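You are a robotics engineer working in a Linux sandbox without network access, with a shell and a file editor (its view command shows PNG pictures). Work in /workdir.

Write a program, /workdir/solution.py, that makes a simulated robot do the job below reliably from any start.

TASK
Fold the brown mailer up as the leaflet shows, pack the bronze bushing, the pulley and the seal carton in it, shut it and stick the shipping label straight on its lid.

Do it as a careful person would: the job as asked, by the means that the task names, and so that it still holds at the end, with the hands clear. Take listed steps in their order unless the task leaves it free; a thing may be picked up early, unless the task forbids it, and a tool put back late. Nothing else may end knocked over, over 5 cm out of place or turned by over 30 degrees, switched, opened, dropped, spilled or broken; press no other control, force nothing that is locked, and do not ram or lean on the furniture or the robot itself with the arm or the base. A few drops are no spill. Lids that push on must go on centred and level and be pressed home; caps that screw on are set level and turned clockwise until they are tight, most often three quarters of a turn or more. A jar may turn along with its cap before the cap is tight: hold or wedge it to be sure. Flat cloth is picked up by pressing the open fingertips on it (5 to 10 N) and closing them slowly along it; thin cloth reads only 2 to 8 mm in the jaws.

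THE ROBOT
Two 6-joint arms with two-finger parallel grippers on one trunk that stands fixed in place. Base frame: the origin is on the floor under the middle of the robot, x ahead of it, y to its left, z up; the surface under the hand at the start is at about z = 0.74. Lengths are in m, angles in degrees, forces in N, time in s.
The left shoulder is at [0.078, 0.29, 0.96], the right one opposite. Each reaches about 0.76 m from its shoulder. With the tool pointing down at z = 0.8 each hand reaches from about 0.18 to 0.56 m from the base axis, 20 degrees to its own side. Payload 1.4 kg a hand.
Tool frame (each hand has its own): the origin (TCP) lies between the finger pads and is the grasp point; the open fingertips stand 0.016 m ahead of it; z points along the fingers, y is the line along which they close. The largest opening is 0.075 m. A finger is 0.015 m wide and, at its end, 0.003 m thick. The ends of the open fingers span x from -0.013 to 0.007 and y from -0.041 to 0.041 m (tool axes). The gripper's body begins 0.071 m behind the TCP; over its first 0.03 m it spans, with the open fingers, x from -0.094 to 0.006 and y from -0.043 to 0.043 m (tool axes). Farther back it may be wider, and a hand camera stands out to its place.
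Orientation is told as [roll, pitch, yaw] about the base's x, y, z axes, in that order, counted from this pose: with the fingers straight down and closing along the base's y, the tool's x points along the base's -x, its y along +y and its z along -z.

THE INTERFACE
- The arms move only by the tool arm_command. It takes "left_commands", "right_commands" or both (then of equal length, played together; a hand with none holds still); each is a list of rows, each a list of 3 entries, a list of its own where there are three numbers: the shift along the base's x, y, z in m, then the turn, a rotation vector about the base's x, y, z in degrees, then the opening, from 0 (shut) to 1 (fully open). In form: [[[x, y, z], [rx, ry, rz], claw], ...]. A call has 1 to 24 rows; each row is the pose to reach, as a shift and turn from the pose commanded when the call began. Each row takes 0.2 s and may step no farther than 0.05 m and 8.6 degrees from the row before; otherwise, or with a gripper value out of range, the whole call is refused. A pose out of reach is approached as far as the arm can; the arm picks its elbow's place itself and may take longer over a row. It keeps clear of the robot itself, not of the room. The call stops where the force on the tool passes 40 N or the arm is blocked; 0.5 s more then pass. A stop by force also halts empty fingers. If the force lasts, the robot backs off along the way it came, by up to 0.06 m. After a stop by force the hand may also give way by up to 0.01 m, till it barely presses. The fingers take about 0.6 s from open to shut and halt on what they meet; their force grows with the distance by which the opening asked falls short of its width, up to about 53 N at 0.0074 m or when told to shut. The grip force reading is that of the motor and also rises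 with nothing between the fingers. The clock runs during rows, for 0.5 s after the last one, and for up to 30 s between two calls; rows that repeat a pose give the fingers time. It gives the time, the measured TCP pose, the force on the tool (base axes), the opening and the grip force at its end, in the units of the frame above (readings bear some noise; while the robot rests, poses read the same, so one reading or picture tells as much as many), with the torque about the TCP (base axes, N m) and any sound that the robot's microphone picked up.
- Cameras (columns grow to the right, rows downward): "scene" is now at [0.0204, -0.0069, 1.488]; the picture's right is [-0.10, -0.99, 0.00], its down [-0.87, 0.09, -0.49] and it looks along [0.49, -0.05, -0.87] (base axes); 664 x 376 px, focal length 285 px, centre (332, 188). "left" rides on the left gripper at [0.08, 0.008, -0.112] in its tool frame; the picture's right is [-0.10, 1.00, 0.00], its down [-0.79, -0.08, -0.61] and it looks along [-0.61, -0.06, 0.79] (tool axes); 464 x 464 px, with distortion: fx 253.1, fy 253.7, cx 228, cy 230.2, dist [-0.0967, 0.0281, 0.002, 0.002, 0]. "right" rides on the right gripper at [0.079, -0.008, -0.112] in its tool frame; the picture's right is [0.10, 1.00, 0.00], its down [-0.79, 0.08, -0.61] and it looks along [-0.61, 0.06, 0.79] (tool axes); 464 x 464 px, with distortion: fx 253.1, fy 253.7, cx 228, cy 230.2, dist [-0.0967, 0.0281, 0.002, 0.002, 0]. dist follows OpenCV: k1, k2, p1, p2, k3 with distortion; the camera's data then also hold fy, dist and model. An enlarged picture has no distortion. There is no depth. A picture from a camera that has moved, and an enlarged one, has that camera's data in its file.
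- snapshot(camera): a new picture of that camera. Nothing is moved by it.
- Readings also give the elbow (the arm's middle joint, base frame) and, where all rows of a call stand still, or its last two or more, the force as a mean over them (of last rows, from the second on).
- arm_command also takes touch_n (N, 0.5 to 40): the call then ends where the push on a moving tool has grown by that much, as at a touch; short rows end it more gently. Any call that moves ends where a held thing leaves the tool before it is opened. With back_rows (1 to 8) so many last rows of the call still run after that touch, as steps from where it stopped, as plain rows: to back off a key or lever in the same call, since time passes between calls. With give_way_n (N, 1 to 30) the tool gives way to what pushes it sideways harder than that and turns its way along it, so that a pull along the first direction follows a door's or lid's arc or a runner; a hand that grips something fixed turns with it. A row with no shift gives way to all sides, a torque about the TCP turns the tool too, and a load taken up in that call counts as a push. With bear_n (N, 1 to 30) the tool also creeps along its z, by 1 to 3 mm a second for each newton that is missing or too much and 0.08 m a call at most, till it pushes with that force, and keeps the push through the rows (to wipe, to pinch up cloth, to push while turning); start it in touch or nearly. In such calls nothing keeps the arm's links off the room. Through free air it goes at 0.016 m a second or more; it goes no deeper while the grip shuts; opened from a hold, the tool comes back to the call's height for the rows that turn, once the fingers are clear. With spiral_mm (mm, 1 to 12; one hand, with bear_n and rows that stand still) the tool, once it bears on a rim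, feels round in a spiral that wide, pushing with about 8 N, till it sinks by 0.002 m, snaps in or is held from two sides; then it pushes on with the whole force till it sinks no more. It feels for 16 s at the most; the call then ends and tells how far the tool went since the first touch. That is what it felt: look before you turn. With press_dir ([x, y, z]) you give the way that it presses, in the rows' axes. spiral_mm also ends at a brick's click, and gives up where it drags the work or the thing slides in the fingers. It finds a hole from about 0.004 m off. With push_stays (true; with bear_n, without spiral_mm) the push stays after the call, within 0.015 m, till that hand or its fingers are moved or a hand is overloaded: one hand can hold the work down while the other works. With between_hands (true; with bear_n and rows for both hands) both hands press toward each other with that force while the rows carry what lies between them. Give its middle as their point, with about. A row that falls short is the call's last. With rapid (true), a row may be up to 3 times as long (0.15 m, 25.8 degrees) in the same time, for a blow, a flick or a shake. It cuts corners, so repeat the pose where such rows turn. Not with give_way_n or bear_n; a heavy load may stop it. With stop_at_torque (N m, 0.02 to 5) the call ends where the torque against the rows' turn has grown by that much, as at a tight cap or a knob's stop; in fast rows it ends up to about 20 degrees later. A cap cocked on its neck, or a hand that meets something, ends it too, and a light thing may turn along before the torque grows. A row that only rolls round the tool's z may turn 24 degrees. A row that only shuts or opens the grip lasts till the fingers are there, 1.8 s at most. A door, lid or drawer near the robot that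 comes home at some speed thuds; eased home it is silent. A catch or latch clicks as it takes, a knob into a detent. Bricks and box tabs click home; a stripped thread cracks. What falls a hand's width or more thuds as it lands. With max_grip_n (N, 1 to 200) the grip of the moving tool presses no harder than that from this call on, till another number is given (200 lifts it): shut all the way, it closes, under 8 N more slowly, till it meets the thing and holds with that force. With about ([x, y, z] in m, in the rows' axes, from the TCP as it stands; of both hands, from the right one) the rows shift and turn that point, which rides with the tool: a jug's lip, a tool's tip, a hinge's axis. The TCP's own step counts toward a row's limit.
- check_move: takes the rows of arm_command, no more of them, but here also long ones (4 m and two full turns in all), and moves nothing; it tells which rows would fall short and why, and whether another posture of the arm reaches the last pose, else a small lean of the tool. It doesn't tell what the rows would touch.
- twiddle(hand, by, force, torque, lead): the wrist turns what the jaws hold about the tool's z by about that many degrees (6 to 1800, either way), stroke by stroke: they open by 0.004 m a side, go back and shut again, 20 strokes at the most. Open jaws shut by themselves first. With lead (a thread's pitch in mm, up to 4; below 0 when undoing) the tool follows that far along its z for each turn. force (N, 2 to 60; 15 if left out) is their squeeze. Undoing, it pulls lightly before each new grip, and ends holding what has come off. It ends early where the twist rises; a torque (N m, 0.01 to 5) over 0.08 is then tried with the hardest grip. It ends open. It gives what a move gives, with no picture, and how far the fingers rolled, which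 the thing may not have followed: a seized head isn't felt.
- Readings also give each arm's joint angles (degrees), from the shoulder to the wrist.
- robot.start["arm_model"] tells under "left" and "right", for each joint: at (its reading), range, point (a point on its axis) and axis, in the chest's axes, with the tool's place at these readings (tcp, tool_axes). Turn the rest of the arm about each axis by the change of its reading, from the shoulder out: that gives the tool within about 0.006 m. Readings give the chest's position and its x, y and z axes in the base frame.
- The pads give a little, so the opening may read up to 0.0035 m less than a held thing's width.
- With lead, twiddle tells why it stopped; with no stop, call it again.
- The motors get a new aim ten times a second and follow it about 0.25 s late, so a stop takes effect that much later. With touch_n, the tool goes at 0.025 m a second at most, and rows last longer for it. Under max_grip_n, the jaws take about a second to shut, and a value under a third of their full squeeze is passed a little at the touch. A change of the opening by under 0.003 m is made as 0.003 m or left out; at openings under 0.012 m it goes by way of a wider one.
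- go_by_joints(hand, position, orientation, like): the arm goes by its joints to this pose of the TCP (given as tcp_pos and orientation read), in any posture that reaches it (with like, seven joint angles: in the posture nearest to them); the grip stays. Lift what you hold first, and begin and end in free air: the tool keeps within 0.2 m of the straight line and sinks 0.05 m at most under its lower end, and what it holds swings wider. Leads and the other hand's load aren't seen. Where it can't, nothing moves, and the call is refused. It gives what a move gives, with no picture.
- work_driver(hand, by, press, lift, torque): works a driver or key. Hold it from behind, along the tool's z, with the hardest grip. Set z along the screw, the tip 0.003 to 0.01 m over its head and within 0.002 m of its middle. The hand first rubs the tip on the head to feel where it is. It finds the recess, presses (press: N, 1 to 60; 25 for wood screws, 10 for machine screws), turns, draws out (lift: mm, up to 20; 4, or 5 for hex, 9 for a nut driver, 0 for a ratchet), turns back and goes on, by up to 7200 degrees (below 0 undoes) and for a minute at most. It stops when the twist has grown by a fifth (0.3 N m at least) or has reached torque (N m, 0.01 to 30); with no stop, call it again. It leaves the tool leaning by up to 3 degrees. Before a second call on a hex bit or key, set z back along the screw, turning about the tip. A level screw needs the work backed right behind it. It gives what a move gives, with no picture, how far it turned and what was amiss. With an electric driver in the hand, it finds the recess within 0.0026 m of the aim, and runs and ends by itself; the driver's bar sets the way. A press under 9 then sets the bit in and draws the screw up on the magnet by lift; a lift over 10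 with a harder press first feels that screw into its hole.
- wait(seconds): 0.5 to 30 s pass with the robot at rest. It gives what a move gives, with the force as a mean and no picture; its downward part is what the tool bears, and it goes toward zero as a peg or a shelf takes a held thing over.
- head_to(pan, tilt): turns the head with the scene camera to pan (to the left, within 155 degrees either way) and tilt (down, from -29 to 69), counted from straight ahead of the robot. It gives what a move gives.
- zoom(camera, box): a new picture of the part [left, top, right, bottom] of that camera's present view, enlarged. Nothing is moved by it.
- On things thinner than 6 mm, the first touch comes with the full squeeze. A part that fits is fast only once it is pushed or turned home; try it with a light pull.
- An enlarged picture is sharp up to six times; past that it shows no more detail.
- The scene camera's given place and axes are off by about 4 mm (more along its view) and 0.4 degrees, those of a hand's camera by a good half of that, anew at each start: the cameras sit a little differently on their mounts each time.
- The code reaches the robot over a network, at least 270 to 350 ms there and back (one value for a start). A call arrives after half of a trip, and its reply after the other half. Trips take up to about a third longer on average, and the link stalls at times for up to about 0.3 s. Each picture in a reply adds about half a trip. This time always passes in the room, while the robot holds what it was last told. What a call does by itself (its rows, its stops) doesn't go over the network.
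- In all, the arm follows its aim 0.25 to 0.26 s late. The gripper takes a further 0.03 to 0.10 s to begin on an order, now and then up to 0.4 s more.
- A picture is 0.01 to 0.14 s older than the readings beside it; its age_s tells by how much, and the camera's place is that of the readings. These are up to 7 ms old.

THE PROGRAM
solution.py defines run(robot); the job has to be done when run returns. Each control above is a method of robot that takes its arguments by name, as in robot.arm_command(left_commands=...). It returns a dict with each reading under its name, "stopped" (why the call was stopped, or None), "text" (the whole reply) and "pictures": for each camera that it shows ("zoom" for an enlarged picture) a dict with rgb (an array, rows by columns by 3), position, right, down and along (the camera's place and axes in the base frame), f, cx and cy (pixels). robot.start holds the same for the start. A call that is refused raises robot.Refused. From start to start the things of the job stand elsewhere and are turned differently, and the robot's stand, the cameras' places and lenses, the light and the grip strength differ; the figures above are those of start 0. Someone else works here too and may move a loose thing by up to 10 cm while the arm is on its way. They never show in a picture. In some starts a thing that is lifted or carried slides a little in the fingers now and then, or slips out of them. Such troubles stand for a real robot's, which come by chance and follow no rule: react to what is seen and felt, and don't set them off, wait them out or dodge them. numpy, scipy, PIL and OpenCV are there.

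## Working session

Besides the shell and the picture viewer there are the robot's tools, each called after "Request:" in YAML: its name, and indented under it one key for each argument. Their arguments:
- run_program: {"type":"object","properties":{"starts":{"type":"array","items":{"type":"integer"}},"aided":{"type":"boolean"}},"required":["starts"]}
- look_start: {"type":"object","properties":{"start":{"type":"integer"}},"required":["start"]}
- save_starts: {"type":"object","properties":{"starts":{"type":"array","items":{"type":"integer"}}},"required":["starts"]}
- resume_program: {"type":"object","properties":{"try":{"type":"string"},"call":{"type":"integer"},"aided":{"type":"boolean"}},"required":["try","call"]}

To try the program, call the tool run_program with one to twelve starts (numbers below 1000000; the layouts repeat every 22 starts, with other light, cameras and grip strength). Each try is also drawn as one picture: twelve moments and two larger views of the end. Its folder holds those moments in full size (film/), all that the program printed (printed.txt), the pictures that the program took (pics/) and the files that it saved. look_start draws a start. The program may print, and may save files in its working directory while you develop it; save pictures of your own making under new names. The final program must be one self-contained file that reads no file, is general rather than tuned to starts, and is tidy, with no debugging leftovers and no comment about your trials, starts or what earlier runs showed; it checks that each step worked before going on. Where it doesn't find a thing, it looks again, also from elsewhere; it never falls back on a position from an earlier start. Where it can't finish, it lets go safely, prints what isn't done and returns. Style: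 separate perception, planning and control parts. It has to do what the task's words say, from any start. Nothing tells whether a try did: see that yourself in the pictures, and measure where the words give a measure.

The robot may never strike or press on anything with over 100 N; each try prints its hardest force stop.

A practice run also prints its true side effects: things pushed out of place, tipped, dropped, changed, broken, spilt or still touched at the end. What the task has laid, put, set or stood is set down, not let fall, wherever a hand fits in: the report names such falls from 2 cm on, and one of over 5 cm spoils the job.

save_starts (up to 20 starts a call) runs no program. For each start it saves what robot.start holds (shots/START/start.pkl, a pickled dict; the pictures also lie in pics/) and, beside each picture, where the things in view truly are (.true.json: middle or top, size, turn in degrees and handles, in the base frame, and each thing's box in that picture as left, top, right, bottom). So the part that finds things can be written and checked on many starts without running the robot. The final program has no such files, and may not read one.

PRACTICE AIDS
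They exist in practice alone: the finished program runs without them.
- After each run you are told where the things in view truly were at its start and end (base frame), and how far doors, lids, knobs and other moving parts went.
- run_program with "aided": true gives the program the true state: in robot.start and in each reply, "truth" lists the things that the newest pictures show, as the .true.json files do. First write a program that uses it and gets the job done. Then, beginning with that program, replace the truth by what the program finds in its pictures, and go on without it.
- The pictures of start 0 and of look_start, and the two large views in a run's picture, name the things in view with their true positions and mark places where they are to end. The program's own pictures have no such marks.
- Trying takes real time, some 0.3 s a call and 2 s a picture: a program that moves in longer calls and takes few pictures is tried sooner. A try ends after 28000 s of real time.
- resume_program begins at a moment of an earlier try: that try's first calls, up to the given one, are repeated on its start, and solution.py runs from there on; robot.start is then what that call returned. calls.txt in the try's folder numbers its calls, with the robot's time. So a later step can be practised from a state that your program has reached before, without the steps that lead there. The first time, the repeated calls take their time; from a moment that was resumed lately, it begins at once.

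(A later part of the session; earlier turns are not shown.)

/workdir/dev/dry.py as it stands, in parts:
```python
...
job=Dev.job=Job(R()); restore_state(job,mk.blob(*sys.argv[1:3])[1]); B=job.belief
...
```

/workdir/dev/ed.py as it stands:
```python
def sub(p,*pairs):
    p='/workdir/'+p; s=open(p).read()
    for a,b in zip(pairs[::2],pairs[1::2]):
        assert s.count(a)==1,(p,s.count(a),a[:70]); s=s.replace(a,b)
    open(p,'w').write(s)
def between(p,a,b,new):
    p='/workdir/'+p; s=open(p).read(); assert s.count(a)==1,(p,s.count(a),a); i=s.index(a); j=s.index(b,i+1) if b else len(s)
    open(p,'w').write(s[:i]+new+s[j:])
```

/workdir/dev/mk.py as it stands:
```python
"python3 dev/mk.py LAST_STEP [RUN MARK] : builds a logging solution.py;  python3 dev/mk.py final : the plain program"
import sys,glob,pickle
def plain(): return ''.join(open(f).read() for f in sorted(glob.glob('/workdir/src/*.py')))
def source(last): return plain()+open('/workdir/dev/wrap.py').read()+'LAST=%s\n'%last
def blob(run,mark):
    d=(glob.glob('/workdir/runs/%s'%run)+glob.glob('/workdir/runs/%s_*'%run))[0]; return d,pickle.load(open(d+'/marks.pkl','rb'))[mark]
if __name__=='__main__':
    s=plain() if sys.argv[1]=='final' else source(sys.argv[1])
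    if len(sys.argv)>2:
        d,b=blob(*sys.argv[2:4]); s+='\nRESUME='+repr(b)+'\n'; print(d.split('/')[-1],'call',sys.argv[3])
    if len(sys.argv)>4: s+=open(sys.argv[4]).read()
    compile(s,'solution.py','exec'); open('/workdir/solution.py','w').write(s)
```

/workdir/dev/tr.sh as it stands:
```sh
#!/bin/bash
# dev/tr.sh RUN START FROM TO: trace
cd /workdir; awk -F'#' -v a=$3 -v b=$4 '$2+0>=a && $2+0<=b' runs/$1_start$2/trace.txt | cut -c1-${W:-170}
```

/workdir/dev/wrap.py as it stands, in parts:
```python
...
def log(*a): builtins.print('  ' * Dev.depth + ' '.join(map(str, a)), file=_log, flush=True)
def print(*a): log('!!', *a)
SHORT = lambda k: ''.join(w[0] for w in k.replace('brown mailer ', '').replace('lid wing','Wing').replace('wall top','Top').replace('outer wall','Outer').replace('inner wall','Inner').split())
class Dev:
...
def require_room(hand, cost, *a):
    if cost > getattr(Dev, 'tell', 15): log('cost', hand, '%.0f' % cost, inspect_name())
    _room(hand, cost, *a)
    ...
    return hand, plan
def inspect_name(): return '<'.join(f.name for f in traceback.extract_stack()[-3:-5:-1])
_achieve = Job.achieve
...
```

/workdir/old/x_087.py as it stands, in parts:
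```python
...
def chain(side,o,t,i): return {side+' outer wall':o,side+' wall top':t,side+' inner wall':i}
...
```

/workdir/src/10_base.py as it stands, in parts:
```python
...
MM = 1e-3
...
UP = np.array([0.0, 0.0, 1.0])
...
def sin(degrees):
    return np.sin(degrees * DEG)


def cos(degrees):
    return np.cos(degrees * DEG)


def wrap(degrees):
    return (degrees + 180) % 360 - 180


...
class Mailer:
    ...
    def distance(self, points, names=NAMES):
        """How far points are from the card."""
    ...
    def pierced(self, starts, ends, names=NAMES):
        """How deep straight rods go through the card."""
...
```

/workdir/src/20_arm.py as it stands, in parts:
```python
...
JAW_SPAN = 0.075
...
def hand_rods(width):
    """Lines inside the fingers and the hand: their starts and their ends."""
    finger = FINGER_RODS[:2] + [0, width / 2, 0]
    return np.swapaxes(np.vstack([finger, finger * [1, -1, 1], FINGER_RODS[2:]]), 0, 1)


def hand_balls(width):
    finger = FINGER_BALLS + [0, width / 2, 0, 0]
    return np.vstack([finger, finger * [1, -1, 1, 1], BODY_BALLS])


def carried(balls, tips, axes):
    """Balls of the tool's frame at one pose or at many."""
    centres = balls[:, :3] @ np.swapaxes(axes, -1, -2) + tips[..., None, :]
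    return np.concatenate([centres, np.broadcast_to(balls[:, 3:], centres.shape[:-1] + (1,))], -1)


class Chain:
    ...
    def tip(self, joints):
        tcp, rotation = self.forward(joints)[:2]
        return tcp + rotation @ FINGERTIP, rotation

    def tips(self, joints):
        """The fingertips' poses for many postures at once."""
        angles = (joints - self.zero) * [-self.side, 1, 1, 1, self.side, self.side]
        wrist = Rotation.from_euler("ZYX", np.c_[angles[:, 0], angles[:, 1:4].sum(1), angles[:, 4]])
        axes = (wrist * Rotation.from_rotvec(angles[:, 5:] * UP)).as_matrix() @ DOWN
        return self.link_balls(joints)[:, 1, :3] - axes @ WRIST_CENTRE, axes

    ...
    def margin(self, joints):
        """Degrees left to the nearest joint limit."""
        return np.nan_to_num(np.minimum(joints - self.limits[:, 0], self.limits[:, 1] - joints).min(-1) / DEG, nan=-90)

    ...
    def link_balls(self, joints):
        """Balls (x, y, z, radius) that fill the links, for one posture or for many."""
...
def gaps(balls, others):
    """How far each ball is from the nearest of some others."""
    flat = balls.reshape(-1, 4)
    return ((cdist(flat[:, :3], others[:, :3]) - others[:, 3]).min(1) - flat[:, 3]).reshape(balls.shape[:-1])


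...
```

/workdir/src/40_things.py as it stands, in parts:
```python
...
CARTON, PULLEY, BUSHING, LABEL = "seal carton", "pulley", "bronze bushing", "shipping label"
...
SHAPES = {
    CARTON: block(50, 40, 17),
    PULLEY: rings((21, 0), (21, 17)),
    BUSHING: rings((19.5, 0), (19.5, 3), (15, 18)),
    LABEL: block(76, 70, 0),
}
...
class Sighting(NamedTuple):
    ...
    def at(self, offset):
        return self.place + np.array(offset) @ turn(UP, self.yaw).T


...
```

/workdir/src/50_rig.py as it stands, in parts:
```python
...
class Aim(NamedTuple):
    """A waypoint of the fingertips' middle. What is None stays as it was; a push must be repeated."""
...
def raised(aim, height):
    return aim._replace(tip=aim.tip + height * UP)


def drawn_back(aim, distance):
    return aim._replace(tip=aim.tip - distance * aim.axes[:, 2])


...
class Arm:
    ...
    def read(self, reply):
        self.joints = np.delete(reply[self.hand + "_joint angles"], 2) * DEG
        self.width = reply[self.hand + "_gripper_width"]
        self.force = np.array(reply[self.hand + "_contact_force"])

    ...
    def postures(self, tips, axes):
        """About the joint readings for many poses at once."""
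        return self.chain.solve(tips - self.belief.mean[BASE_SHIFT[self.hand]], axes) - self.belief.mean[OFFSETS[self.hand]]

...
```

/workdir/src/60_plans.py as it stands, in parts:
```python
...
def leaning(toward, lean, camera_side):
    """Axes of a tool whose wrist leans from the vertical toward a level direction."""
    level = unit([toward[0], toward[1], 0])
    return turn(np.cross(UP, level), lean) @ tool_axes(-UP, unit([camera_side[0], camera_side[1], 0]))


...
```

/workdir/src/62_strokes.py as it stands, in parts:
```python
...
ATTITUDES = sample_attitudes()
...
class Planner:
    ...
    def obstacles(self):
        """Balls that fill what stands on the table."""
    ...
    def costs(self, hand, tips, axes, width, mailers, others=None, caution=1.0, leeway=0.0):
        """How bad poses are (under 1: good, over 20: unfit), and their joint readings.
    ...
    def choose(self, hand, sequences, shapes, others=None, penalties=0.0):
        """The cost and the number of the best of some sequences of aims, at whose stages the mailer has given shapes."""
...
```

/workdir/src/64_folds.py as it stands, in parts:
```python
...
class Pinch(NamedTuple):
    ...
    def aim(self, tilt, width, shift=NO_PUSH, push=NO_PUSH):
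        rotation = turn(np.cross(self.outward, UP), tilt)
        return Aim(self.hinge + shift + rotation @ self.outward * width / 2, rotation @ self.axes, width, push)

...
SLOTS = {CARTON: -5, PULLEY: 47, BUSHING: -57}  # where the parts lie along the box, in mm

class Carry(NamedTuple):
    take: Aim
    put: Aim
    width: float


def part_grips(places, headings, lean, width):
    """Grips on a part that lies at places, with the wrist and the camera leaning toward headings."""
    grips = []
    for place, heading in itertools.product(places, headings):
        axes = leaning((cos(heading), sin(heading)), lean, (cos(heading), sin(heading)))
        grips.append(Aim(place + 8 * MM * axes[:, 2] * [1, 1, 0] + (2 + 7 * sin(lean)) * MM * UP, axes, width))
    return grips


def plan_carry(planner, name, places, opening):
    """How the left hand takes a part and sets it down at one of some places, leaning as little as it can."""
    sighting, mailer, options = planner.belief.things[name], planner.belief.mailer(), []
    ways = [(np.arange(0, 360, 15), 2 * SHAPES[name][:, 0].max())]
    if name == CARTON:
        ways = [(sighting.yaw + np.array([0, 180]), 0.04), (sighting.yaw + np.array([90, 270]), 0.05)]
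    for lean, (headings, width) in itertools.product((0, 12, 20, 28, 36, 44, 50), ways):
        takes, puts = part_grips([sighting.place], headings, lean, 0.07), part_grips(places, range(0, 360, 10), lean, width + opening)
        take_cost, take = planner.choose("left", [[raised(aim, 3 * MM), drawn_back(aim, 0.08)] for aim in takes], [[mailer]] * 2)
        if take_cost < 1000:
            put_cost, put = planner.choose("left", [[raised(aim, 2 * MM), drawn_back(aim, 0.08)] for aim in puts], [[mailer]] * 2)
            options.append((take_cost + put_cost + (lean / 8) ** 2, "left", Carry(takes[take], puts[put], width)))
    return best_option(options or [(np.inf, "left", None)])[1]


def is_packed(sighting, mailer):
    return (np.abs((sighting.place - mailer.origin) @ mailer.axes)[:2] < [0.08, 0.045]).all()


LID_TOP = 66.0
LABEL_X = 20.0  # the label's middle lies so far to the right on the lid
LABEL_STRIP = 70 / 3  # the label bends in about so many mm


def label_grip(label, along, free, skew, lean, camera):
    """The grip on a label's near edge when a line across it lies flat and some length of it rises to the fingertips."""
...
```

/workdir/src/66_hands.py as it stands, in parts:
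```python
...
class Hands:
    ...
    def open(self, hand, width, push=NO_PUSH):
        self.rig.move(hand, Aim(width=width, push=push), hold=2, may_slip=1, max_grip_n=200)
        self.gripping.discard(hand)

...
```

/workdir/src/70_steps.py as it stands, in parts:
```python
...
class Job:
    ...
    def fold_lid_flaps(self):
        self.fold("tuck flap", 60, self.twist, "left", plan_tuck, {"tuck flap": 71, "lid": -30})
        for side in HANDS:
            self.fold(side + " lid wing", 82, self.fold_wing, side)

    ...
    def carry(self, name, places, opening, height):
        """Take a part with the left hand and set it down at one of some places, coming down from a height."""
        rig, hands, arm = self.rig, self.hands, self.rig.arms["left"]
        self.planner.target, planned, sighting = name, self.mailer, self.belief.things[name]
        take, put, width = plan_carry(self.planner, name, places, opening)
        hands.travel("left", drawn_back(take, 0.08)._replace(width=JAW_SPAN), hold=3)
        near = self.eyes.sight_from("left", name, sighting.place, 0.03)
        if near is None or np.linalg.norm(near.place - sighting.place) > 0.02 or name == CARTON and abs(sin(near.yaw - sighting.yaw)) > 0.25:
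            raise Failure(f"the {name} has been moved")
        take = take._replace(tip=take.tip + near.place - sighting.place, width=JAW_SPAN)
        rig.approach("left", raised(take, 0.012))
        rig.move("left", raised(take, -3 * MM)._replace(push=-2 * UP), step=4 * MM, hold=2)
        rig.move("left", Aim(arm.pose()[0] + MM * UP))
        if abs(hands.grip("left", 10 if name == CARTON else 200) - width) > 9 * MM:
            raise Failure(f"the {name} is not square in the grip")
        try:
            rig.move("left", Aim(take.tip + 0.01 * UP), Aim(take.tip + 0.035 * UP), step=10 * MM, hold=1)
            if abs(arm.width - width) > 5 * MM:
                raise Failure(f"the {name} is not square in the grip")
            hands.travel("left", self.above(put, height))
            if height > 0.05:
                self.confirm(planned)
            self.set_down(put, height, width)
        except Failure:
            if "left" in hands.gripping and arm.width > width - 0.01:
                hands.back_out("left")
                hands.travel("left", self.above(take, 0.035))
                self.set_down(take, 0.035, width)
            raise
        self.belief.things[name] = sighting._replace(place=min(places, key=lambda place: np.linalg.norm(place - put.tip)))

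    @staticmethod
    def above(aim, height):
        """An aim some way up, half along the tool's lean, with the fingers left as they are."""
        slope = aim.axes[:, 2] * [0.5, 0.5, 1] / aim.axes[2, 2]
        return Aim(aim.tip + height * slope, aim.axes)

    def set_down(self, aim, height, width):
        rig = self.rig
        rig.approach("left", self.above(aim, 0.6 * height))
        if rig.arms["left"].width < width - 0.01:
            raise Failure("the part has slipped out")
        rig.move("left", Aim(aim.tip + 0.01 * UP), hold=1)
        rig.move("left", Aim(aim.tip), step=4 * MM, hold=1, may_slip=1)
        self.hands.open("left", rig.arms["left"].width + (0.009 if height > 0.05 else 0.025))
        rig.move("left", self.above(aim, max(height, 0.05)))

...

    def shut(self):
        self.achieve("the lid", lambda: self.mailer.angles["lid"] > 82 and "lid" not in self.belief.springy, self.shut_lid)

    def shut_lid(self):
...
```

```bash
cd /workdir && cat > tmp/dbg.py <<'EOF'
m=job.mailer; P=job.planner; print({SHORT(k):round(v) for k,v in m.angles.items() if abs(v)>3}, m.origin, m.yaw)
for name in (BUSHING,PULLEY):
  P.target=name; s=B.things[name]; print(name,s)
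  places=[m.at(SLOTS[name], y, 2.8) for y in (-8, -4, 0, 4, 8)]
  for lean in (0,12,20,28,36,44):
    takes, puts = part_grips([s.place], np.arange(0,360,15), lean, 0.07), part_grips(places, range(0, 360, 10), lean, .044)
    tc,t=P.choose("left", [[raised(aim, 3 * MM), drawn_back(aim, 0.08)] for aim in takes], [[m]] * 2)
    pc,p=P.choose("left", [[raised(aim, 2 * MM), drawn_back(aim, 0.08)] for aim in puts], [[m]] * 2)
    builtins.print(lean,'take %.0f head %d'%(tc,t*15),'put %.0f head %d y %d'%(pc,p%36*10,p//36))
sys.exit()
EOF
python3 dev/dry.py 091_start8 672 8 "exec(open('/workdir/tmp/dbg.py').read())"; cat src/55_eyes.py; cat src/40_things.py
```

```text
!! {'fw': 90, 'bw': 90, 'l': -28, 'tf': 73, 'lfe': 90, 'lbe': 90, 'lO': 90, 'lT': 89, 'lI': 91, 'lW': 96, 'rfe': 90, 'rbe': 90, 'rO': 90, 'rT': 89, 'rI': 91, 'rW': 85} [0.4 0.  0.7] -91.4154873048901
!! bronze bushing Sighting(place=array([0.4, 0.6, 0.7]), yaw=np.float64(-81.0), quality=0.9458928220359537)
0 take 0 head 120 put 58 head 60 y 4
12 take 0 head 120 put 99 head 80 y 0
20 take 0 head 135 put 94 head 100 y 0
28 take 0 head 135 put 77 head 90 y 0
36 take 0 head 150 put 40 head 240 y 3
44 take 0 head 180 put 19 head 230 y 4
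!! pulley Sighting(place=array([ 0.4, -0. ,  0.7]), yaw=np.float64(-90.0), quality=0.9335239067142402)
0 take 1079 head 30 put 178 head 250 y 0
12 take 366 head 90 put 86 head 90 y 0
20 take 226 head 195 put 58 head 190 y 0
28 take 149 head 165 put 13 head 120 y 2
36 take 94 head 135 put 6 head 140 y 4
44 take 54 head 135 put 12 head 160 y 4


# ======================================================================================
# Perception in action: taking the pictures that the estimate needs
# ======================================================================================

HEAD_TILT = 56.0


class Eyes:
    def __init__(self, rig, belief):
        self.rig, self.belief = rig, belief
        self.overview = None

    def survey(self, pan=0.0, tilt=HEAD_TILT):
        self.rig.turn_head(pan, tilt)
        self.overview = self.rig.view("scene")
        return self.overview

    def view_of(self, points, margin):
        """An enlarged picture of the scene that holds some points and a margin round them."""
        camera = self.belief.camera(self.overview)[0]
        pixels, border = camera.project(points), margin * camera.scale_at(points.mean(0))
        size = np.array([camera.width, camera.height])
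        return self.rig.view("scene", np.r_[np.clip(pixels.min(0) - border, 0, size - 20), np.clip(pixels.max(0) + border, 20, size)])

    def fit_flat(self, view, start=None, reaches=(8, 5, 3, 2)):
        """Take a view of the flat blank into the estimate if its edges fit."""
        mean, cov, matches = fit_edges(self.belief, [view], start, reaches)
        if match_share(matches) < 0.6:
            return False
        self.belief.mean, self.belief.cov, self.belief.seen = mean, cov, mean[:ANGLES.stop].copy()
        return True

    def find_flat_blank(self):
        for pan, tilt in ((0, HEAD_TILT), (0, HEAD_TILT + 6), (12, HEAD_TILT), (-12, HEAD_TILT)):
            centre = search_flat_blank(self.belief, self.survey(pan, tilt))[1]
            view = self.view_of(np.array([[*centre, TABLE_Z]]), 0.27)
            self.belief.expect_place(0.02, 5, *search_flat_blank(self.belief, view)[1:])
            if self.fit_flat(view):
                self.belief.colours["scene"] = colours_round_blank(self.belief, view)
                self.belief.table = Table(self.belief, self.overview)
                return
        raise Failure("the flat mailer was not found")

    def calibrate_with(self, hand):
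        """Learn an arm's errors from its camera's view of the flat blank. Returns the colours seen, or None."""
        view = self.rig.view(hand)
        if self.fit_flat(view, align_hand_view(self.belief, view), (5, 3, 2)):
            return colours_round_blank(self.belief, view)
        return None

    def look(self, polish=True):
        """Bring the estimate of the mailer up to date."""
        belief = self.belief
        for crease, spread in zip(CREASES, belief.spread()[ANGLES] / DEG):
            if crease in belief.springy:
                belief.expect_fold(crease, max(spread, 5))
        for margin in (0.03, 0.13, 0.05):
            belief.expect_place(0.01, 3)
            view = self.view_of(np.vstack([corners_of(belief.mailer(state)) for state in (belief.mean, belief.seen)]), margin)
            search = ShapeSearch(belief, view)
            state = self.best_fit(search, polish)
            misfit = search.misfit(state)
            if misfit < 400 and search.camera.shows(search.camera.project(corners_of(belief.mailer(state))), 0).all():
                break
            belief.mean[:ANGLES.stop] = state
            belief.expect({crease: None for crease in belief.springy})
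        belief.trust(state, 0.01, 3, 2)
        belief.seen = state
        if misfit > 4000:
            raise Failure("the mailer does not look as it should")

    def best_fit(self, search, polish):
        """The state that explains a view best, out of those that its silhouette and its edges suggest."""
        view, (best, second, *_) = search.view, search.candidates(self.belief.seen)

        def chosen(fits):
            return max(fits, key=lambda fit: search.fine_score(fit[0]) + 10 * fit[1])[0]

        fits = [self.fitted(view, best, 4), self.fitted(view, np.r_[best[PLACEMENT], self.belief.mean[ANGLES]], 6, (10, 7, 5, 3, 2))]
        if polish:
            fits += [self.fitted(view, search.polished(state), 1.5) for state, _ in fits] + [self.fitted(view, second, 4)]
            fits += [self.fitted(view, search.ears_sought(chosen(fits)), 2)]
        return chosen(fits)

    def glance(self):
        """Bring the mailer's place up to date; hands may hide or bend parts of it."""
        belief = self.belief
        for margin in (0.03, 0.13):
            near = copy.deepcopy(belief)
            near.trust(belief.mean[:ANGLES.stop], 0.01, 3, 2)
            view = self.view_of(corners_of(belief.mailer()), margin)
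            state = self.fitted(view, ShapeSearch(near, view).candidates(belief.seen)[0], 2)[0]
            moved = np.linalg.norm(state[:2] - belief.mean[:2])
            belief.mean[PLACEMENT] = belief.seen[PLACEMENT] = state[PLACEMENT]
            if moved < margin:
                return

    def fitted(self, view, state, folds, reaches=(5, 3, 2)):
        """A state of the mailer, refined by its edges, and how many more samples of them fit than do not."""
        near = copy.deepcopy(self.belief)
        near.trust(state, 0.003, 1, folds)
        mean, _, matches = fit_edges(near, [view], None, reaches)
        return mean[:ANGLES.stop], sum(2 * matched - seen for matched, seen in matches.values())

    def spot(self, name, near, reach=0.05):
        """A close look at a thing that should be near a place."""
        view = self.view_of(near[None], reach + 0.06)
        sighting = find_thing(name, self.belief, view, near, reach)
        return facing_feeder(sighting, self.belief, view) if name == LABEL and near[2] > FEEDER_TOP - MM else sighting

    def find(self, name):
        """Seek a thing where it was, then all over the table, then also with the head turned."""
        belief = self.belief
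        height, side = (FEEDER_TOP, -1) if name == LABEL else (TABLE_Z, 1)

        def guesses():
            if name in belief.things:
                yield belief.things[name].place
            for pan in (0, 25 * side):
                if pan:
                    self.survey(pan)
                for y in (0.35 * side, 0.0, -0.35 * side):
                    zone = np.array([(belief.table.front + belief.table.back) / 2, y, height])
                    yield find_thing(name, belief, self.view_of(zone[None], 0.26), zone, 0.34).place

        pose = self.overview
        sighting = next((found for found in (self.spot(name, near) for near in guesses()) if found.quality > 0.6), None)
        if self.overview is not pose:
            self.survey()
        if sighting is None:
            raise Failure(f"the {name} was not found")
        belief.things[name] = sighting
        return sighting

    def sight_from(self, hand, name, near, reach):
        """A thing as a hand's camera sees it, or None."""
        sighting = find_thing(name, self.belief, self.rig.view(hand), near, reach)
        return sighting if sighting.quality > 0.5 else None


def rings(*layers):
    return MM * np.array([(radius * cos(a), radius * sin(a), z) for radius, z in layers for a in range(0, 360, 20)])


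def block(x, y, z):
    return MM * np.array([(a * x, b * y, c * z) for a in (-0.5, 0.5) for b in (-0.5, 0.5) for c in (0, 1)])


CARTON, PULLEY, BUSHING, LABEL = "seal carton", "pulley", "bronze bushing", "shipping label"
PARTS = (CARTON, PULLEY, BUSHING)
SHAPES = {
    CARTON: block(50, 40, 17),
    PULLEY: rings((21, 0), (21, 17)),
    BUSHING: rings((19.5, 0), (19.5, 3), (15, 18)),
    LABEL: block(76, 70, 0),
}
FEEDER_TOP = TABLE_Z + 0.075
FEEDER_MIDDLE = np.array([0.0, 0.048, 0.0])  # from the middle of the label that it offers


class Sighting(NamedTuple):
    """The middle of a thing's foot, its yaw, and how well the picture shows it there (1 at best)."""
    place: np.ndarray
    yaw: float
    quality: float

    def at(self, offset):
        return self.place + np.array(offset) @ turn(UP, self.yaw).T


def thing_evidence(name, view, colours, scale):
    """A picture that is 1 where the colour is that of a thing and -1 where it is not."""
    warmth, light = view.warmth - colours.warmth, view.light - colours.light
    neutral = np.minimum((-0.2 - warmth) / 0.06, (warmth + 0.65) / 0.1)
    if name == BUSHING:
        margin = (warmth + 1.5 * (view.yellow - colours.yellow) - 0.25) / 0.15
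    elif name == CARTON:
        margin = (-0.6 - warmth) / 0.15
    elif name == PULLEY:
        margin = np.minimum(neutral, np.clip((light + 1.0) / 0.4, -0.2, 1))
    else:
        side = 2 * int(4 * MM * scale) + 1
        margin = cv2.morphologyEx(np.minimum(neutral, (light + 0.3) / 0.15), cv2.MORPH_CLOSE, np.ones((side, side)))
    return np.clip(margin, -1, 1).astype(np.float32)


def top_view(image, camera, xs, ys, height):
    """A picture's values over a level grid, 0 where it has none."""
    grid = np.stack(np.meshgrid(xs, ys, [height], indexing="ij"), -1)[:, :, 0]
    pixels = camera.project(grid)
    return (read(image, pixels) * camera.shows(pixels, 1)).astype(np.float32)


def find_thing(name, belief, view, near, reach):
    """The best sighting of a thing within some reach of a place."""
    camera, shape = belief.camera(view)[0], SHAPES[name]
    evidence = thing_evidence(name, view, belief.colours[view.name], camera.scale_at(near))
    cell, inner, outer = 2.5 * MM, 0.8 * shape[:, 1].max(), np.linalg.norm(shape[:, :2], axis=1).max()
    steps = np.arange(-int(1.6 * outer / cell), int(1.6 * outer / cell) + 1) * cell
    radii = np.hypot(*np.meshgrid(steps, steps))
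    disc, ring = radii < inner, (radii > 1.25 * outer) & (radii < 1.6 * outer)
    steps = np.arange(-reach - 2 * outer, reach + 2 * outer, cell)
    top = top_view(evidence, camera, near[0] + steps, near[1] + steps, near[2] + shape[:, 2].mean())
    scores = cv2.filter2D(top, -1, disc / disc.sum() - ring / ring.sum())
    scores[np.hypot(*np.meshgrid(steps, steps)) > reach] = -2
    start = near[:2] + steps[list(np.unravel_index(scores.argmax(), scores.shape))]

    def covered(pose, growth=1.0):
        points = Sighting(np.r_[pose[:2], near[2]], pose[2], 0).at(shape * [growth, growth, 1])
        hull = cv2.convexHull(np.round(16 * camera.project(points)).astype(np.int32))
        return cv2.fillConvexPoly(np.zeros(evidence.shape, np.uint8), hull, 1, shift=4) > 0

    pose = max((np.r_[start, yaw] for yaw in range(-90, 90, 15)), key=lambda pose: evidence[covered(pose)].sum())
    best = evidence[covered(pose)].sum()
    for size in (4, 2, 1, 2, 0.5, 1, 0.5):
        for move in size * np.vstack([np.diag([MM, MM, 1.5]), -np.diag([MM, MM, 1.5])]):
            while (score := evidence[covered(pose + move)].sum()) > best:
                pose, best = pose + move, score
    around = evidence[covered(pose, 1.6) & ~covered(pose, 1.2)]
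    quality = best / max(covered(pose).sum(), 1) - np.maximum(around, 0).sum() / max(len(around), 1)
    return Sighting(np.r_[pose[:2], near[2]], pose[2], float(quality))


def facing_feeder(label, belief, view):
    """The sighting of the label on its feeder, turned so that its Y points into the feeder's dark body."""
    camera = belief.camera(view)[0]

    def warmth_behind(option):
        return read(view.warmth, camera.project(option.at([(x, 0.085, 0) for x in (-0.03, 0, 0.03)]))).mean()

    return min((label, label._replace(yaw=wrap(label.yaw + 180))), key=warmth_behind)


class Table:
    """Where the table's top is free: from its front edge to what stands at its back."""

    XS, YS = np.arange(0.15, 0.95, 0.005), np.arange(-0.7, 0.7, 0.005)

    def __init__(self, belief, view):
        camera, colours = belief.camera(view)[0], belief.colours[view.name]
        warm, bright = view.warmth > colours.warmth - 0.24, view.light > colours.light - 0.28
        wood, paper, bare = (
            top_view(mask.astype(np.float32), camera, self.XS, self.YS, TABLE_Z) > 0.5
            for mask in (warm, bright & ~warm, warm & ~bright)
        )
        self.front = self.XS[np.argmax(wood[:, np.abs(self.YS) < 0.45].mean(1) > 0.75)] + 0.01
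        leaflet = (paper[:, np.abs(self.YS) < 0.4].sum(1) > 30) & (self.XS > self.front + 0.3)
        self.back = self.XS[np.argmax(leaflet)] if leaflet.any() else self.front + 0.45
        self.bare = cv2.blur(bare.astype(np.float32), (17, 17))

    def is_bare(self, place):
        return self.bare[np.searchsorted(self.XS, place[0]), np.searchsorted(self.YS, place[1])] > 0.9
```

```bash
cd /workdir && cat > tmp/brk.py <<'EOF'
def breakdown(P,hand,aim,m,others=None):
    arm=P.arms[hand]; tips,axes=aim.tip[None],aim.axes[None]; j=arm.postures(tips,axes); shape=hand_balls(aim.width)
    spare=np.clip(0.12 * (-shape[:, 2] - 4 * MM), 0, 8 * MM); balls,links=carried(shape,tips,axes)[0],arm.chain.link_balls(j)[0]
    fw=np.vstack([balls,links[:5]]); room=m.distance(fw[None,:,:3])[0]-fw[:,3]-np.r_[spare,[.008]*5]; k=room.argmin()
    ob=gaps(fw[None],P.obstacles())[0]
    rods=[e@np.swapaxes(axes,1,2)+tips[:,None] for e in hand_rods(aim.width)]
    return 'margin %.0f room %.0f ball %s at %s pierced %.0f obst %.0f'%(arm.chain.margin(j)[0],room[k]*1e3,np.round(shape[k]*1e3) if k<len(shape) else 'link%d'%(k-len(shape)),np.round((fw[k,:3]-m.origin)@m.axes*1e3),m.pierced(*rods).max()*1e3,ob.min()*1e3)
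EOF
cat > tmp/dbg.py <<'EOF'
exec(open('/workdir/tmp/brk.py').read())
m=job.mailer; P=job.planner; P.target=BUSHING
builtins.print({k:np.round((v.place-m.origin)@m.axes*1e3) for k,v in B.things.items()})
for y in (-8,4):
  for h in (50,70,90,110,130,180,230):
    a=part_grips([m.at(-57,y,2.8)],[h],0,.043)[0]
    builtins.print(y,h,'%.0f %.0f'%tuple(P.costs('left',b.tip[None],b.axes[None],b.width,[m])[0][0] for b in (raised(a,.002),drawn_back(a,.08))),breakdown(P,'left',raised(a,.002),m))
sys.exit()
EOF
python3 dev/dry.py 091_start8 672 8 "exec(open('/workdir/tmp/dbg.py').read())"; grep -n "def hand_balls" -A28 src/10_base.py src/20_arm.py | cut -c1-190
```

```text
{'shipping label': array([310.,  35.,  75.]), 'seal carton': array([-9.,  3.,  3.]), 'pulley': array([50., 15.,  3.]), 'bronze bushing': array([-568.,    4.,    0.])}
-8 50 345 0 margin 30 room -15 ball [-29. -31. -51.  10.] at [-54. -51.  58.] pierced 26 obst 17
-8 70 194 0 margin 45 room -15 ball [-42. -31. -51.  10.] at [-27. -51.  58.] pierced 18 obst 21
-8 90 82 0 margin 43 room -23 ball link4 at [  4.  33. 179.] pierced 0 obst 30
-8 110 203 14 margin 41 room -35 ball link4 at [ -0.  48. 179.] pierced 0 obst 30
-8 130 408 72 margin 40 room -45 ball link4 at [ -9.  62. 179.] pierced 9 obst 22
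-8 180 627 114 margin 41 room -47 ball link4 at [-46.  78. 179.] pierced 10 obst 16
-8 230 626 55 margin 39 room -43 ball link4 at [-81.  62. 179.] pierced 22 obst 20
4 50 107 0 margin 29 room -12 ball [-42. -31. -51.  10.] at [-44. -47.  58.] pierced 13 obst 19
4 70 65 0 margin 43 room -20 ball link4 at [  1.  29. 179.] pierced 0 obst 26
4 90 162 0 margin 41 room -33 ball link4 at [  3.  45. 179.] pierced 0 obst 32
4 110 465 53 margin 39 room -44 ball link4 at [ -1.  60. 179.] pierced 15 obst 24
4 130 738 125 margin 38 room -50 ball link4 at [-10.  74. 179.] pierced 23 obst 17
4 180 602 168 margin 39 room -39 ball link1 at [-65.  55. 182.] pierced 12 obst 15
4 230 778 61 margin 40 room -47 ball link4 at [-81.  74. 179.] pierced 22 obst 24
src/20_arm.py:46:def hand_balls(width):
src/20_arm.py-47-    finger = FINGER_BALLS + [0, width / 2, 0, 0]
src/20_arm.py-48-    return np.vstack([finger, finger * [1, -1, 1, 1], BODY_BALLS])
src/20_arm.py-49-
src/20_arm.py-50-
src/20_arm.py-51-def carried(balls, tips, axes):
src/20_arm.py-52-    """Balls of the tool's frame at one pose or at many."""
src/20_arm.py-53-    centres = balls[:, :3] @ np.swapaxes(axes, -1, -2) + tips[..., None, :]
src/20_arm.py-54-    return np.concatenate([centres, np.broadcast_to(balls[:, 3:], centres.shape[:-1] + (1,))], -1)
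src/20_arm.py-55-
src/20_arm.py-56-
src/20_arm.py-57-class Chain:
src/20_arm.py-58-    """The six joints of one arm."""
src/20_arm.py-59-
src/20_arm.py-60-    def __init__(self, hand):
src/20_arm.py-61-        self.side = 1 if hand == "left" else -1
src/20_arm.py-62-        y, mirror = 0.3 * self.side, -self.side
src/20_arm.py-63-        self.base = np.array([0.06, y, TABLE_Z])
src/20_arm.py-64-        self.zero = np.radians([0, 0, 90, 90, 90, 0])
src/20_arm.py-65-        self.limits = np.radians([[-148, 173], [-88, 118], [20, 175], [-88, 88], [2, 178], [-118, 118]])
src/20_arm.py-66-        self.points = np.array(
src/20_arm.py-67-            [[0.06, y, 0.919], [0.08, y, 0.96], [0.08, y, 1.224], [0.325, y, 1.284], [0.3645, y, 1.21], [0.325, y, 1.1747]]
src/20_arm.py-68-        )
src/20_arm.py-69-        self.axes = np.array([[0, 0, mirror], [0, 1, 0], [0, 1, 0], [0, 1, 0], [-mirror, 0, 0], [0, 0, -mirror]], float)
src/20_arm.py-70-        self.tcp = np.array([0.281, y, 1.0436])
src/20_arm.py-71-
src/20_arm.py-72-    def forward(self, joints):
src/20_arm.py-73-        """TCP, tool axes, and a point and the direction of each joint's axis."""
src/20_arm.py-74-        rotation, shift, points, axes = np.eye(3), np.zeros(3), [], []
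```

```bash
cd /workdir && cat > tmp/e.py <<'EOF'
import sys; sys.path.insert(0,'dev')
from ed import *
between('src/64_folds.py','class Carry(','def is_packed(','''class Carry(NamedTuple):
    take: Aim
    put: Aim
    width: float


def above(aim, height):
    """An aim some way up, half along the tool's lean, with the fingers left as they are."""
    return Aim(aim.tip + height * aim.axes[:, 2] * [0.5, 0.5, 1] / aim.axes[2, 2], aim.axes)


def plan_take(planner, name):
    """The left hand's grip on a part, as upright as it can be, and the part's width in it."""
    sighting, mailer = planner.belief.things[name], planner.belief.mailer()
    ways = [(heading, 2 * SHAPES[name][:, 0].max()) for heading in range(0, 360, 15)]
    if name == CARTON:
        ways = [(sighting.yaw + 90 * quarter, (0.04, 0.05)[quarter % 2]) for quarter in range(4)]
    grips, penalties = [], []
    for lean, (heading, width) in itertools.product((0, 12, 20, 28, 36, 44, 50), ways):
        axes = leaning((cos(heading), sin(heading)), lean, (cos(heading), sin(heading)))
        grips.append((Aim(sighting.place + 8 * MM * axes[:, 2] * [1, 1, 0] + (2 + 7 * sin(lean)) * MM * UP, axes, 0.07), width))
        penalties.append((lean / 8) ** 2 + 200 * width)
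    sequences = [[raised(aim, 3 * MM), drawn_back(aim, 0.08)] for aim, _ in grips]
    cost, number = planner.choose("left", sequences, [[mailer]] * 2, None, np.array(penalties))
    require_room("left", cost)
    return grips[number]


def plan_carry(planner, name, places, opening):
    """How a part is taken, and set down at one of some places; it may come down tilted, on its rim."""
    take, width = plan_take(planner, name)
    body = (planner.belief.things[name].at(SHAPES[name]) - take.tip) @ take.axes
    tilts = np.degrees(np.arccos(np.clip(ATTITUDES[:, 2] @ take.axes[2], -1, 1)))
    puts, penalties = [], []
    for place, number in itertools.product(places, np.flatnonzero(tilts < 28)):
        points = body @ ATTITUDES[number].T
        puts.append(Aim(place - np.r_[points[:, :2].mean(0), points[:, 2].min()], ATTITUDES[number], width + opening))
        penalties.append((tilts[number] / 10) ** 2)
    sequences = [[above(put, height)._replace(width=put.width) for height in (0.002, 0.04, 0.08)] for put in puts]
    cost, number = planner.choose("left", sequences, [[planner.belief.mailer()]] * 3, None, np.array(penalties))
    require_room("left", cost)
    return Carry(take, puts[number], width)


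''')
between('src/70_steps.py','    @staticmethod\n    def above(','    def set_down(','')
s=open('src/70_steps.py').read().replace('self.above(','above('); open('src/70_steps.py','w').write(s)
sub('src/70_steps.py','''np.linalg.norm(near.place - sighting.place) > 0.02 or''','''np.linalg.norm(near.place - sighting.place) > 0.016 or''',
'''        take = take._replace(tip=take.tip + near.place - sighting.place, width=JAW_SPAN)
''','''        steepness = np.interp(-take.axes[2, 2], [cos(36), cos(12)], [0, 1])  # a low view tells little of the distance
        take = take._replace(tip=take.tip + steepness * (near.place - sighting.place), width=JAW_SPAN)
''',
'''    def shut(self):
''','''    def shut(self):
        self.fold_lid_flaps()
''',
'''        self.belief.things[name] = sighting._replace(place=min(places, key=lambda place: np.linalg.norm(place - put.tip)))''',
'''        self.belief.things[name] = sighting._replace(place=min(places, key=lambda place: np.linalg.norm(place - put.tip)))''')
sub('dev/wrap.py','''def inspect_name():''','''_carry = plan_carry
def plan_carry(*a):
    c = _carry(*a); M = Dev.job.mailer
    log('carry take lean %.0f put tilt %.0f z' % (np.degrees(np.arccos(-c.take.axes[2, 2])), np.degrees(np.arccos(min(c.put.axes[2] @ c.take.axes[2], 1)))), np.round(c.put.axes[:, 2] @ M.axes, 2).tolist(), 'x', np.round(c.put.axes[:, 0] @ M.axes, 1).tolist()); return c
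def inspect_name():''')
EOF
python3 tmp/e.py; grep -n "def choose" -A9 src/62_strokes.py >/dev/null; TELL=0 python3 dev/dry.py 091_start8 629 6; TELL=0 python3 dev/dry.py 091_start8 672 8
```

```text
#629 == packing the parts (0 s)
#629 > packing the seal carton
  cost left 8 plan_take<plan_carry
  cost left 6 plan_carry<plan_carry
  carry take lean 0 put tilt 19 z [0.12, 0.31, -0.94] x [-0.6, -0.8, -0.3]
#644 > packing the pulley
  cost left 8 plan_take<plan_carry
  cost left 10 plan_carry<plan_carry
  carry take lean 0 put tilt 27 z [0.01, 0.45, -0.89] x [0.6, -0.7, -0.4]
#659 > packing the bronze bushing
  cost left 8 plan_take<plan_carry
  cost left 9 plan_carry<plan_carry
  carry take lean 0 put tilt 22 z [-0.2, 0.33, -0.92] x [-0.3, -0.9, -0.3]
ok 674 3 s
#672 == packing the parts (0 s)
#672 > packing the bronze bushing
  cost left 8 plan_take<plan_carry
  cost left 12 plan_carry<plan_carry
  carry take lean 0 put tilt 22 z [-0.2, 0.33, -0.92] x [-0.3, -0.9, -0.3]
#687 == shutting the lid (1 s)
#687 > the lid
  cost left 1 best_option<best_option
  plan left z [0.34, 0.16, -0.93] x [-0.9, 0.1, -0.3] cost 0.9
  cost left 0 stroke<press_lid
#713 == sticking the label on (2 s)
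#713 > taking the label
  cost right 1 best_option<best_option
  label (10, np.int64(52), 1) take lean 46 cost 1.0
cost left 0 hold<lay_label
cost left 0 hold<dabs
ok 754 4 s
```

```bash
cd /workdir && python3 dev/mk.py 8 091_start8 629
```

```text
091_start8 call 629
```

Request:
resume_program:
  try: "091_start8"
  call: 629
  aided: true

```text
start 8: the program ran to its end; ended at 1761 s after 132 calls; force stops 0; side effects: none; picture: runs/092_start8/film.png
truly, at the start (base frame, m): brown mailer middle [0.4, 0.042, 0.741], turned -87.0 degrees; bronze bushing middle [0.482, 0.263, 0.749], turned 91.0 degrees; brown mailer inside top [0.404, 0.042, 0.743], turned -87.0 degrees; pulley middle [0.33, 0.369, 0.748], turned -67.0 degrees; seal carton middle [0.436, 0.342, 0.748], turned 1.0 degrees; shipping label middle [0.414, -0.281, 0.815], turned -88.0 degrees; brown mailer left inner wall middle [0.388, 0.235, 0.741], turned to -0.0 degrees (shut 90.0, open 0.0); brown mailer left wall top middle [0.39, 0.201, 0.741], turned to -0.0 degrees (shut 90.0, open 0.0); brown mailer left front ear middle [0.312, 0.149, 0.741], turned to -0.0 degrees (shut 90.0, open 0.0); brown mailer left outer wall middle [0.392, 0.166, 0.741], turned to -0.0 degrees (shut 90.0, open 0.0); brown mailer right front ear middle [0.325, -0.076, 0.741], turned to -0.0 degrees (shut 90.0, open 0.0); brown mailer front wall middle [0.317, 0.037, 0.741], turned to 0.0 degrees (shut 90.0, open 0.0); brown mailer right outer wall middle [0.407, -0.083, 0.741], turned to -0.0 degrees (shut 90.0, open 0.0); brown mailer left back ear middle [0.475, 0.159, 0.741], turned to 0.0 degrees (shut 90.0, open 0.0); brown mailer right wall top middle [0.409, -0.118, 0.741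], turned to -0.0 degrees (shut 90.0, open 0.0); brown mailer right inner wall middle [0.411, -0.152, 0.741], turned to -0.0 degrees (shut 90.0, open 0.0)
truly, at the end (base frame, m): brown mailer middle [0.388, 0.032, 0.741], turned -91.0 degrees; bronze bushing middle [0.381, 0.094, 0.752], turned 168.0 degrees; shipping label middle [0.414, -0.281, 0.815], turned -88.0 degrees; label feeder middle [0.461, -0.28, 0.777], turned -88.0 degrees; brown mailer left wall top middle [0.39, 0.122, 0.805], turned to 81.6 degrees (shut 90.0, open 0.0); brown mailer left front ear middle [0.361, 0.122, 0.772], turned to 89.5 degrees (shut 90.0, open 0.0); brown mailer left outer wall middle [0.39, 0.125, 0.773], turned to 89.6 degrees (shut 90.0, open 0.0); brown mailer left lid wing middle [0.388, 0.11, 0.792], turned to 97.6 degrees (shut 90.0, open 0.0); brown mailer left inner wall middle [0.39, 0.118, 0.775], turned to 97.7 degrees (shut 90.0, open 0.0)
truly, parts that move: brown mailer left inner wall turns from 90 (shut) to 0 (open) degrees: -0 at the start, -0 to 98.4 on the way, 97.7 at the end; brown mailer left wall top turns from 90 (shut) to 0 (open) degrees: -0 at the start, -0 to 81.9 on the way, 81.6 at the end; brown mailer left front ear turns from 90 (shut) to 0 (open) degrees: -0 at the start, -0 to 89.5 on the way, 89.5 at the end; brown mailer left outer wall turns from 90 (shut) to 0 (open) degrees: -0 at the start, -0 to 89.7 on the way, 89.6 at the end; brown mailer right front ear turns from 90 (shut) to 0 (open) degrees: -0 at the start, -0 to 89.5 on the way, 89.5 at the end; brown mailer front wall turns from 90 (shut) to 0 (open) degrees: 0 at the start, 0 to 90.2 on the way, 89.5 at the end; brown mailer right outer wall turns from 90 (shut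) to 0 (open) degrees: -0 at the start, -0 to 89.6 on the way, 89.6 at the end; brown mailer left back ear turns from 90 (shut) to 0 (open) degrees: 0 at the start, 0 to 0 on the way, 0 at the end
```

```bash
cd /workdir && cut -c1-200 runs/092_start8/log.txt | head -90
```

```text
#629 == packing the parts (0 s)
#629 > packing the seal carton
  #630 spot seal carton p0 (347,534,-70) q0.87 true (343,534,748,-71) tilt 0
  carry take lean 0 put tilt 19 z [0.12, 0.31, -0.94] x [-0.6, -0.8, -0.3]
  #632 hand seal carton p1 (343,536,-72) q0.84 true (343,534,748,-71) tilt 0
  #640 glance p2 1s (389,30,-91) d(3,-1,-0)  
  #649 spot seal carton p3 (384,33,-34) q0.79 true (382,35,751,144) tilt 0
#650 look p4 2s (384,30,-92) d(3,-2,0) bw=89 fw=90 lI=98 lW=98 lO=90 lT=82 l=-28 rI=98 rW=97 rO=90 rT=82 tf=69 ERR lI-6 lT+7 rI-7 rT+7
#650 > packing the pulley
  #651 spot pulley p5 (273,579,-58) q0.94 true (269,577,748,-36) tilt 0
  carry take lean 0 put tilt 27 z [0.0, 0.45, -0.89] x [0.6, -0.7, -0.4]
  #653 hand pulley p6 (270,580,-95) q0.95 true (269,577,748,-36) tilt 0
  #662 glance p7 1s (384,30,-92) d(3,-2,-0)  
  #672 spot pulley p8 (395,-23,-46) q0.93 true (394,-21,751,62) tilt 0
#673 look p9 2s (382,29,-92) d(2,-3,0) lfe=90 ERR lI-6 lT+7 rI-7 rT+7
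#673 > packing the bronze bushing
  #674 spot bronze bushing p10 (405,594,-44) q0.94 true (401,595,749,127) tilt 0
  carry take lean 0 put tilt 22 z [-0.2, 0.33, -0.92] x [-0.3, -0.9, -0.3]
  #676 hand bronze bushing p11 (403,596,-88) q0.78 true (401,595,749,127) tilt 0
  #686 glance p12 1s (382,29,-92) d(2,-3,0)  
  #695 spot bronze bushing p13 (375,93,-90) q0.70 true (375,95,752,167) tilt 0
#696 look p14 2s (381,32,-91) d(3,-3,-0) rfe=90 ERR lI-7 lT+7 rI-7 rT+7
#696 == shutting the lid (134 s)
#696 > the lid
  plan left z [0.34, 0.16, -0.93] x [-0.9, 0.1, -0.3] cost 1.1
  #698 glance p15 1s (381,32,-91) d(3,-3,-0)  
  #720 look p16 1s (388,31,-91) d(3,-2,-0) l=63 rbe=90 tf=106 ERR lI-7 lT+7 l+17 rI-7 rT+7
  #732 look p17 1s (388,31,-91) d(3,-2,-0) l=78 tf=99 ERR lI-7 lT+7 l+9 rI-7 rT+7
#733 look p18 2s (388,31,-91) d(3,-2,-0)  ERR lI-7 lT+7 l+8 rI-7 rT+7
#733 > the lid
  #746 look p19 1s (388,31,-91) d(3,-2,-0)  ERR lI-7 lT+7 l+10 rI-7 rT+7
#747 look p20 2s (388,31,-91) d(3,-2,-0)  ERR lI-7 lT+7 l+9 rI-7 rT+7
#747 > the lid
  #760 look p21 1s (388,32,-91) d(3,-3,-0)  ERR lI-7 lT+7 l+7 rI-7 rT+7
#761 look p22 2s (388,32,-91) d(3,-3,-0)  ERR lI-7 lT+7 l+7 rI-7 rT+7
FAILED the lid did not come right
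calls 761 real 298 s
```

```bash
cd /workdir && dev/tr.sh 092 8 696 747; cat dev/mont.py | head -20; python3 dev/mont.py 3 420 14,16,17 092_start8
```

```text
#697 l [-15 104 211] lag[1 2 2] F[-1 -5 -2] w58  rbe=90
#699 l [-11 106 199] lag[2 2 2] F[-1 1 2] w58  
#700 l [-6 112 186] lag[2 -2 2] F[-0 1 1] w58  
#701 l [-5 111 182] lag[1 -1 6] F[-2 -3 -0] w58  
#702 l [-4 110 181] lag[-0 0 6] F[-1 -1 1] w58  
#703 l [-1 111 182] lag[-3 -1 5] F[-1 -1 1] w58  
#704 l [0 51 175] lag[-0 -5 -0] F[2 6 2] w58  bw=91 l=4 tf=84
#705 l [1 24 161] lag[-1 -5 -1] F[2 4 2] w58  l=21 tf=86
#706 l [0 2 140] lag[-0 -3 -1] F[0 1 3] w58  l=36 tf=87
#707 l [0 -5 113] lag[-0 -4 3] F[-2 -5 2] w58  tf=106
#708 l [0 -2 107] lag[-0 -10 -1] F[2 2 3] w53 (386,32,-91) l=38 tf=116
#709 l [0 -7 101] lag[-0 -7 -3] F[1 2 4] w52  l=44
#710 l [0 -9 97] lag[-0 -6 -4] F[1 1 4] w49 (387,32,-91) l=50
#711 l [-0 -11 92] lag[0 -6 -5] F[1 0 4] w49  l=55
#712 l [-0 -12 87] lag[0 -7 -6] F[1 2 2] w49 (388,32,-91) l=59
#713 l [0 -15 81] lag[-0 -7 -3] F[-1 -2 5] w48 (389,31,-91) l=67 tf=112
#714 l [-0 -18 74] lag[0 -7 1] F[-2 -1 2] w51 (390,31,-91) l=77 tf=100
#715 l [0 -19 78] lag[-0 -9 -6] F[-2 -2 7] w51 (389,31,-91) 
#716 l [1 -22 80] lag[-1 -6 -0] F[0 -0 -1] w51  
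#717 l [-1 -25 150] lag[1 -3 2] F[0 -1 -2] w51 (388,31,-91) l=63 tf=106
#719 l [-468 -134 221] lag[0 -1 -1] F[-0 1 1] w0  
#722 l [-2 -31 130] lag[0 0 2] F[-1 -2 1] w0  
#723 l [-1 -30 106] lag[1 2 1] F[1 1 2] w0  l=65
#724 l [1 -27 93] lag[1 0 -0] F[-1 -3 3] w0  l=72 tf=103
#725 l [2 -29 84] lag[0 -1 -4] F[-0 1 5] w0  l=78 tf=100
#726 l [2 -30 85] lag[-0 -3 -10] F[-0 -1 12] w0  
#727 l [2 -29 85] lag[0 -5 -19] F[1 -1 22] w0  
#729 l [-2 -39 135] lag[1 1 1] F[-1 -1 -2] w0  
#731 l [-467 -145 216] lag[-1 2 4] F[-2 -0 0] w0  
#735 l [-2 -32 129] lag[1 2 3] F[-2 -3 -1] w0  
#736 l [0 -32 103] lag[0 4 3] F[1 0 2] w0  
#737 l [2 -30 91] lag[-1 3 2] F[0 -0 1] w0  
#738 l [1 -27 91] lag[1 0 2] F[0 -1 2] w0  
#739 l [2 -29 85] lag[0 -2 -4] F[2 1 7] w0  
#740 l [2 -30 85] lag[-0 -2 -10] F[1 1 14] w0  
#741 l [2 -29 85] lag[1 -5 -19] F[-1 -1 23] w0  
#743 l [-1 -37 133] lag[0 -0 3] F[0 0 -2] w0  
#745 l [-467 -143 216] lag[-1 1 4] F[-1 0 0] w0  
import sys,pickle,cv2,numpy as np,glob
def lastrun(): return sorted(glob.glob('/workdir/runs/*'),key=lambda s:int(s.split('/')[-1].split('_')[0]))[-1]
def mont(ims,cols=2,w=664,out='/workdir/tmp/a.png'):
    ims=[cv2.resize(i,(w,int(i.shape[0]*w/i.shape[1])),interpolation=cv2.INTER_AREA) if i.shape[1]>w else i for i in ims]
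    rows=[]
    for k in range(0,len(ims),cols):
        r=ims[k:k+cols]; H=max(i.shape[0] for i in r)
        r=np.hstack([np.pad(i,((0,H-i.shape[0]),(0,0),(0,0))) for i in r]); rows.append(r)
    W=max(r.shape[1] for r in rows)
    cv2.imwrite(out,np.vstack([np.pad(r,((0,0),(0,W-r.shape[1]),(0,0))) for r in rows]))
if __name__=='__main__':
    a=sys.argv[1:]; cols=int(a[0]); w=int(a[1]); run=lastrun()
    if len(a)>3: run=(glob.glob('/workdir/runs/%s'%a[3])+glob.glob('/workdir/runs/%s_*'%a[3]))[0]
    fs=sorted(f for f in glob.glob(run+'/pics/*.png') if not f.split('/')[-1].startswith('000'))
    idx=eval('list(np.r_[%s])'%a[2]) if len(a)>2 and a[2]!='all' else range(len(fs))
    ims=[]
    for i in idx:
        if i>=len(fs): continue
        im=cv2.imread(fs[i]); cv2.putText(im,str(i),(5,30),0,1,(0,255,255),2); ims.append(im)
    print(run,len(fs)); mont(ims,cols,w)
/workdir/runs/092_start8 24
```

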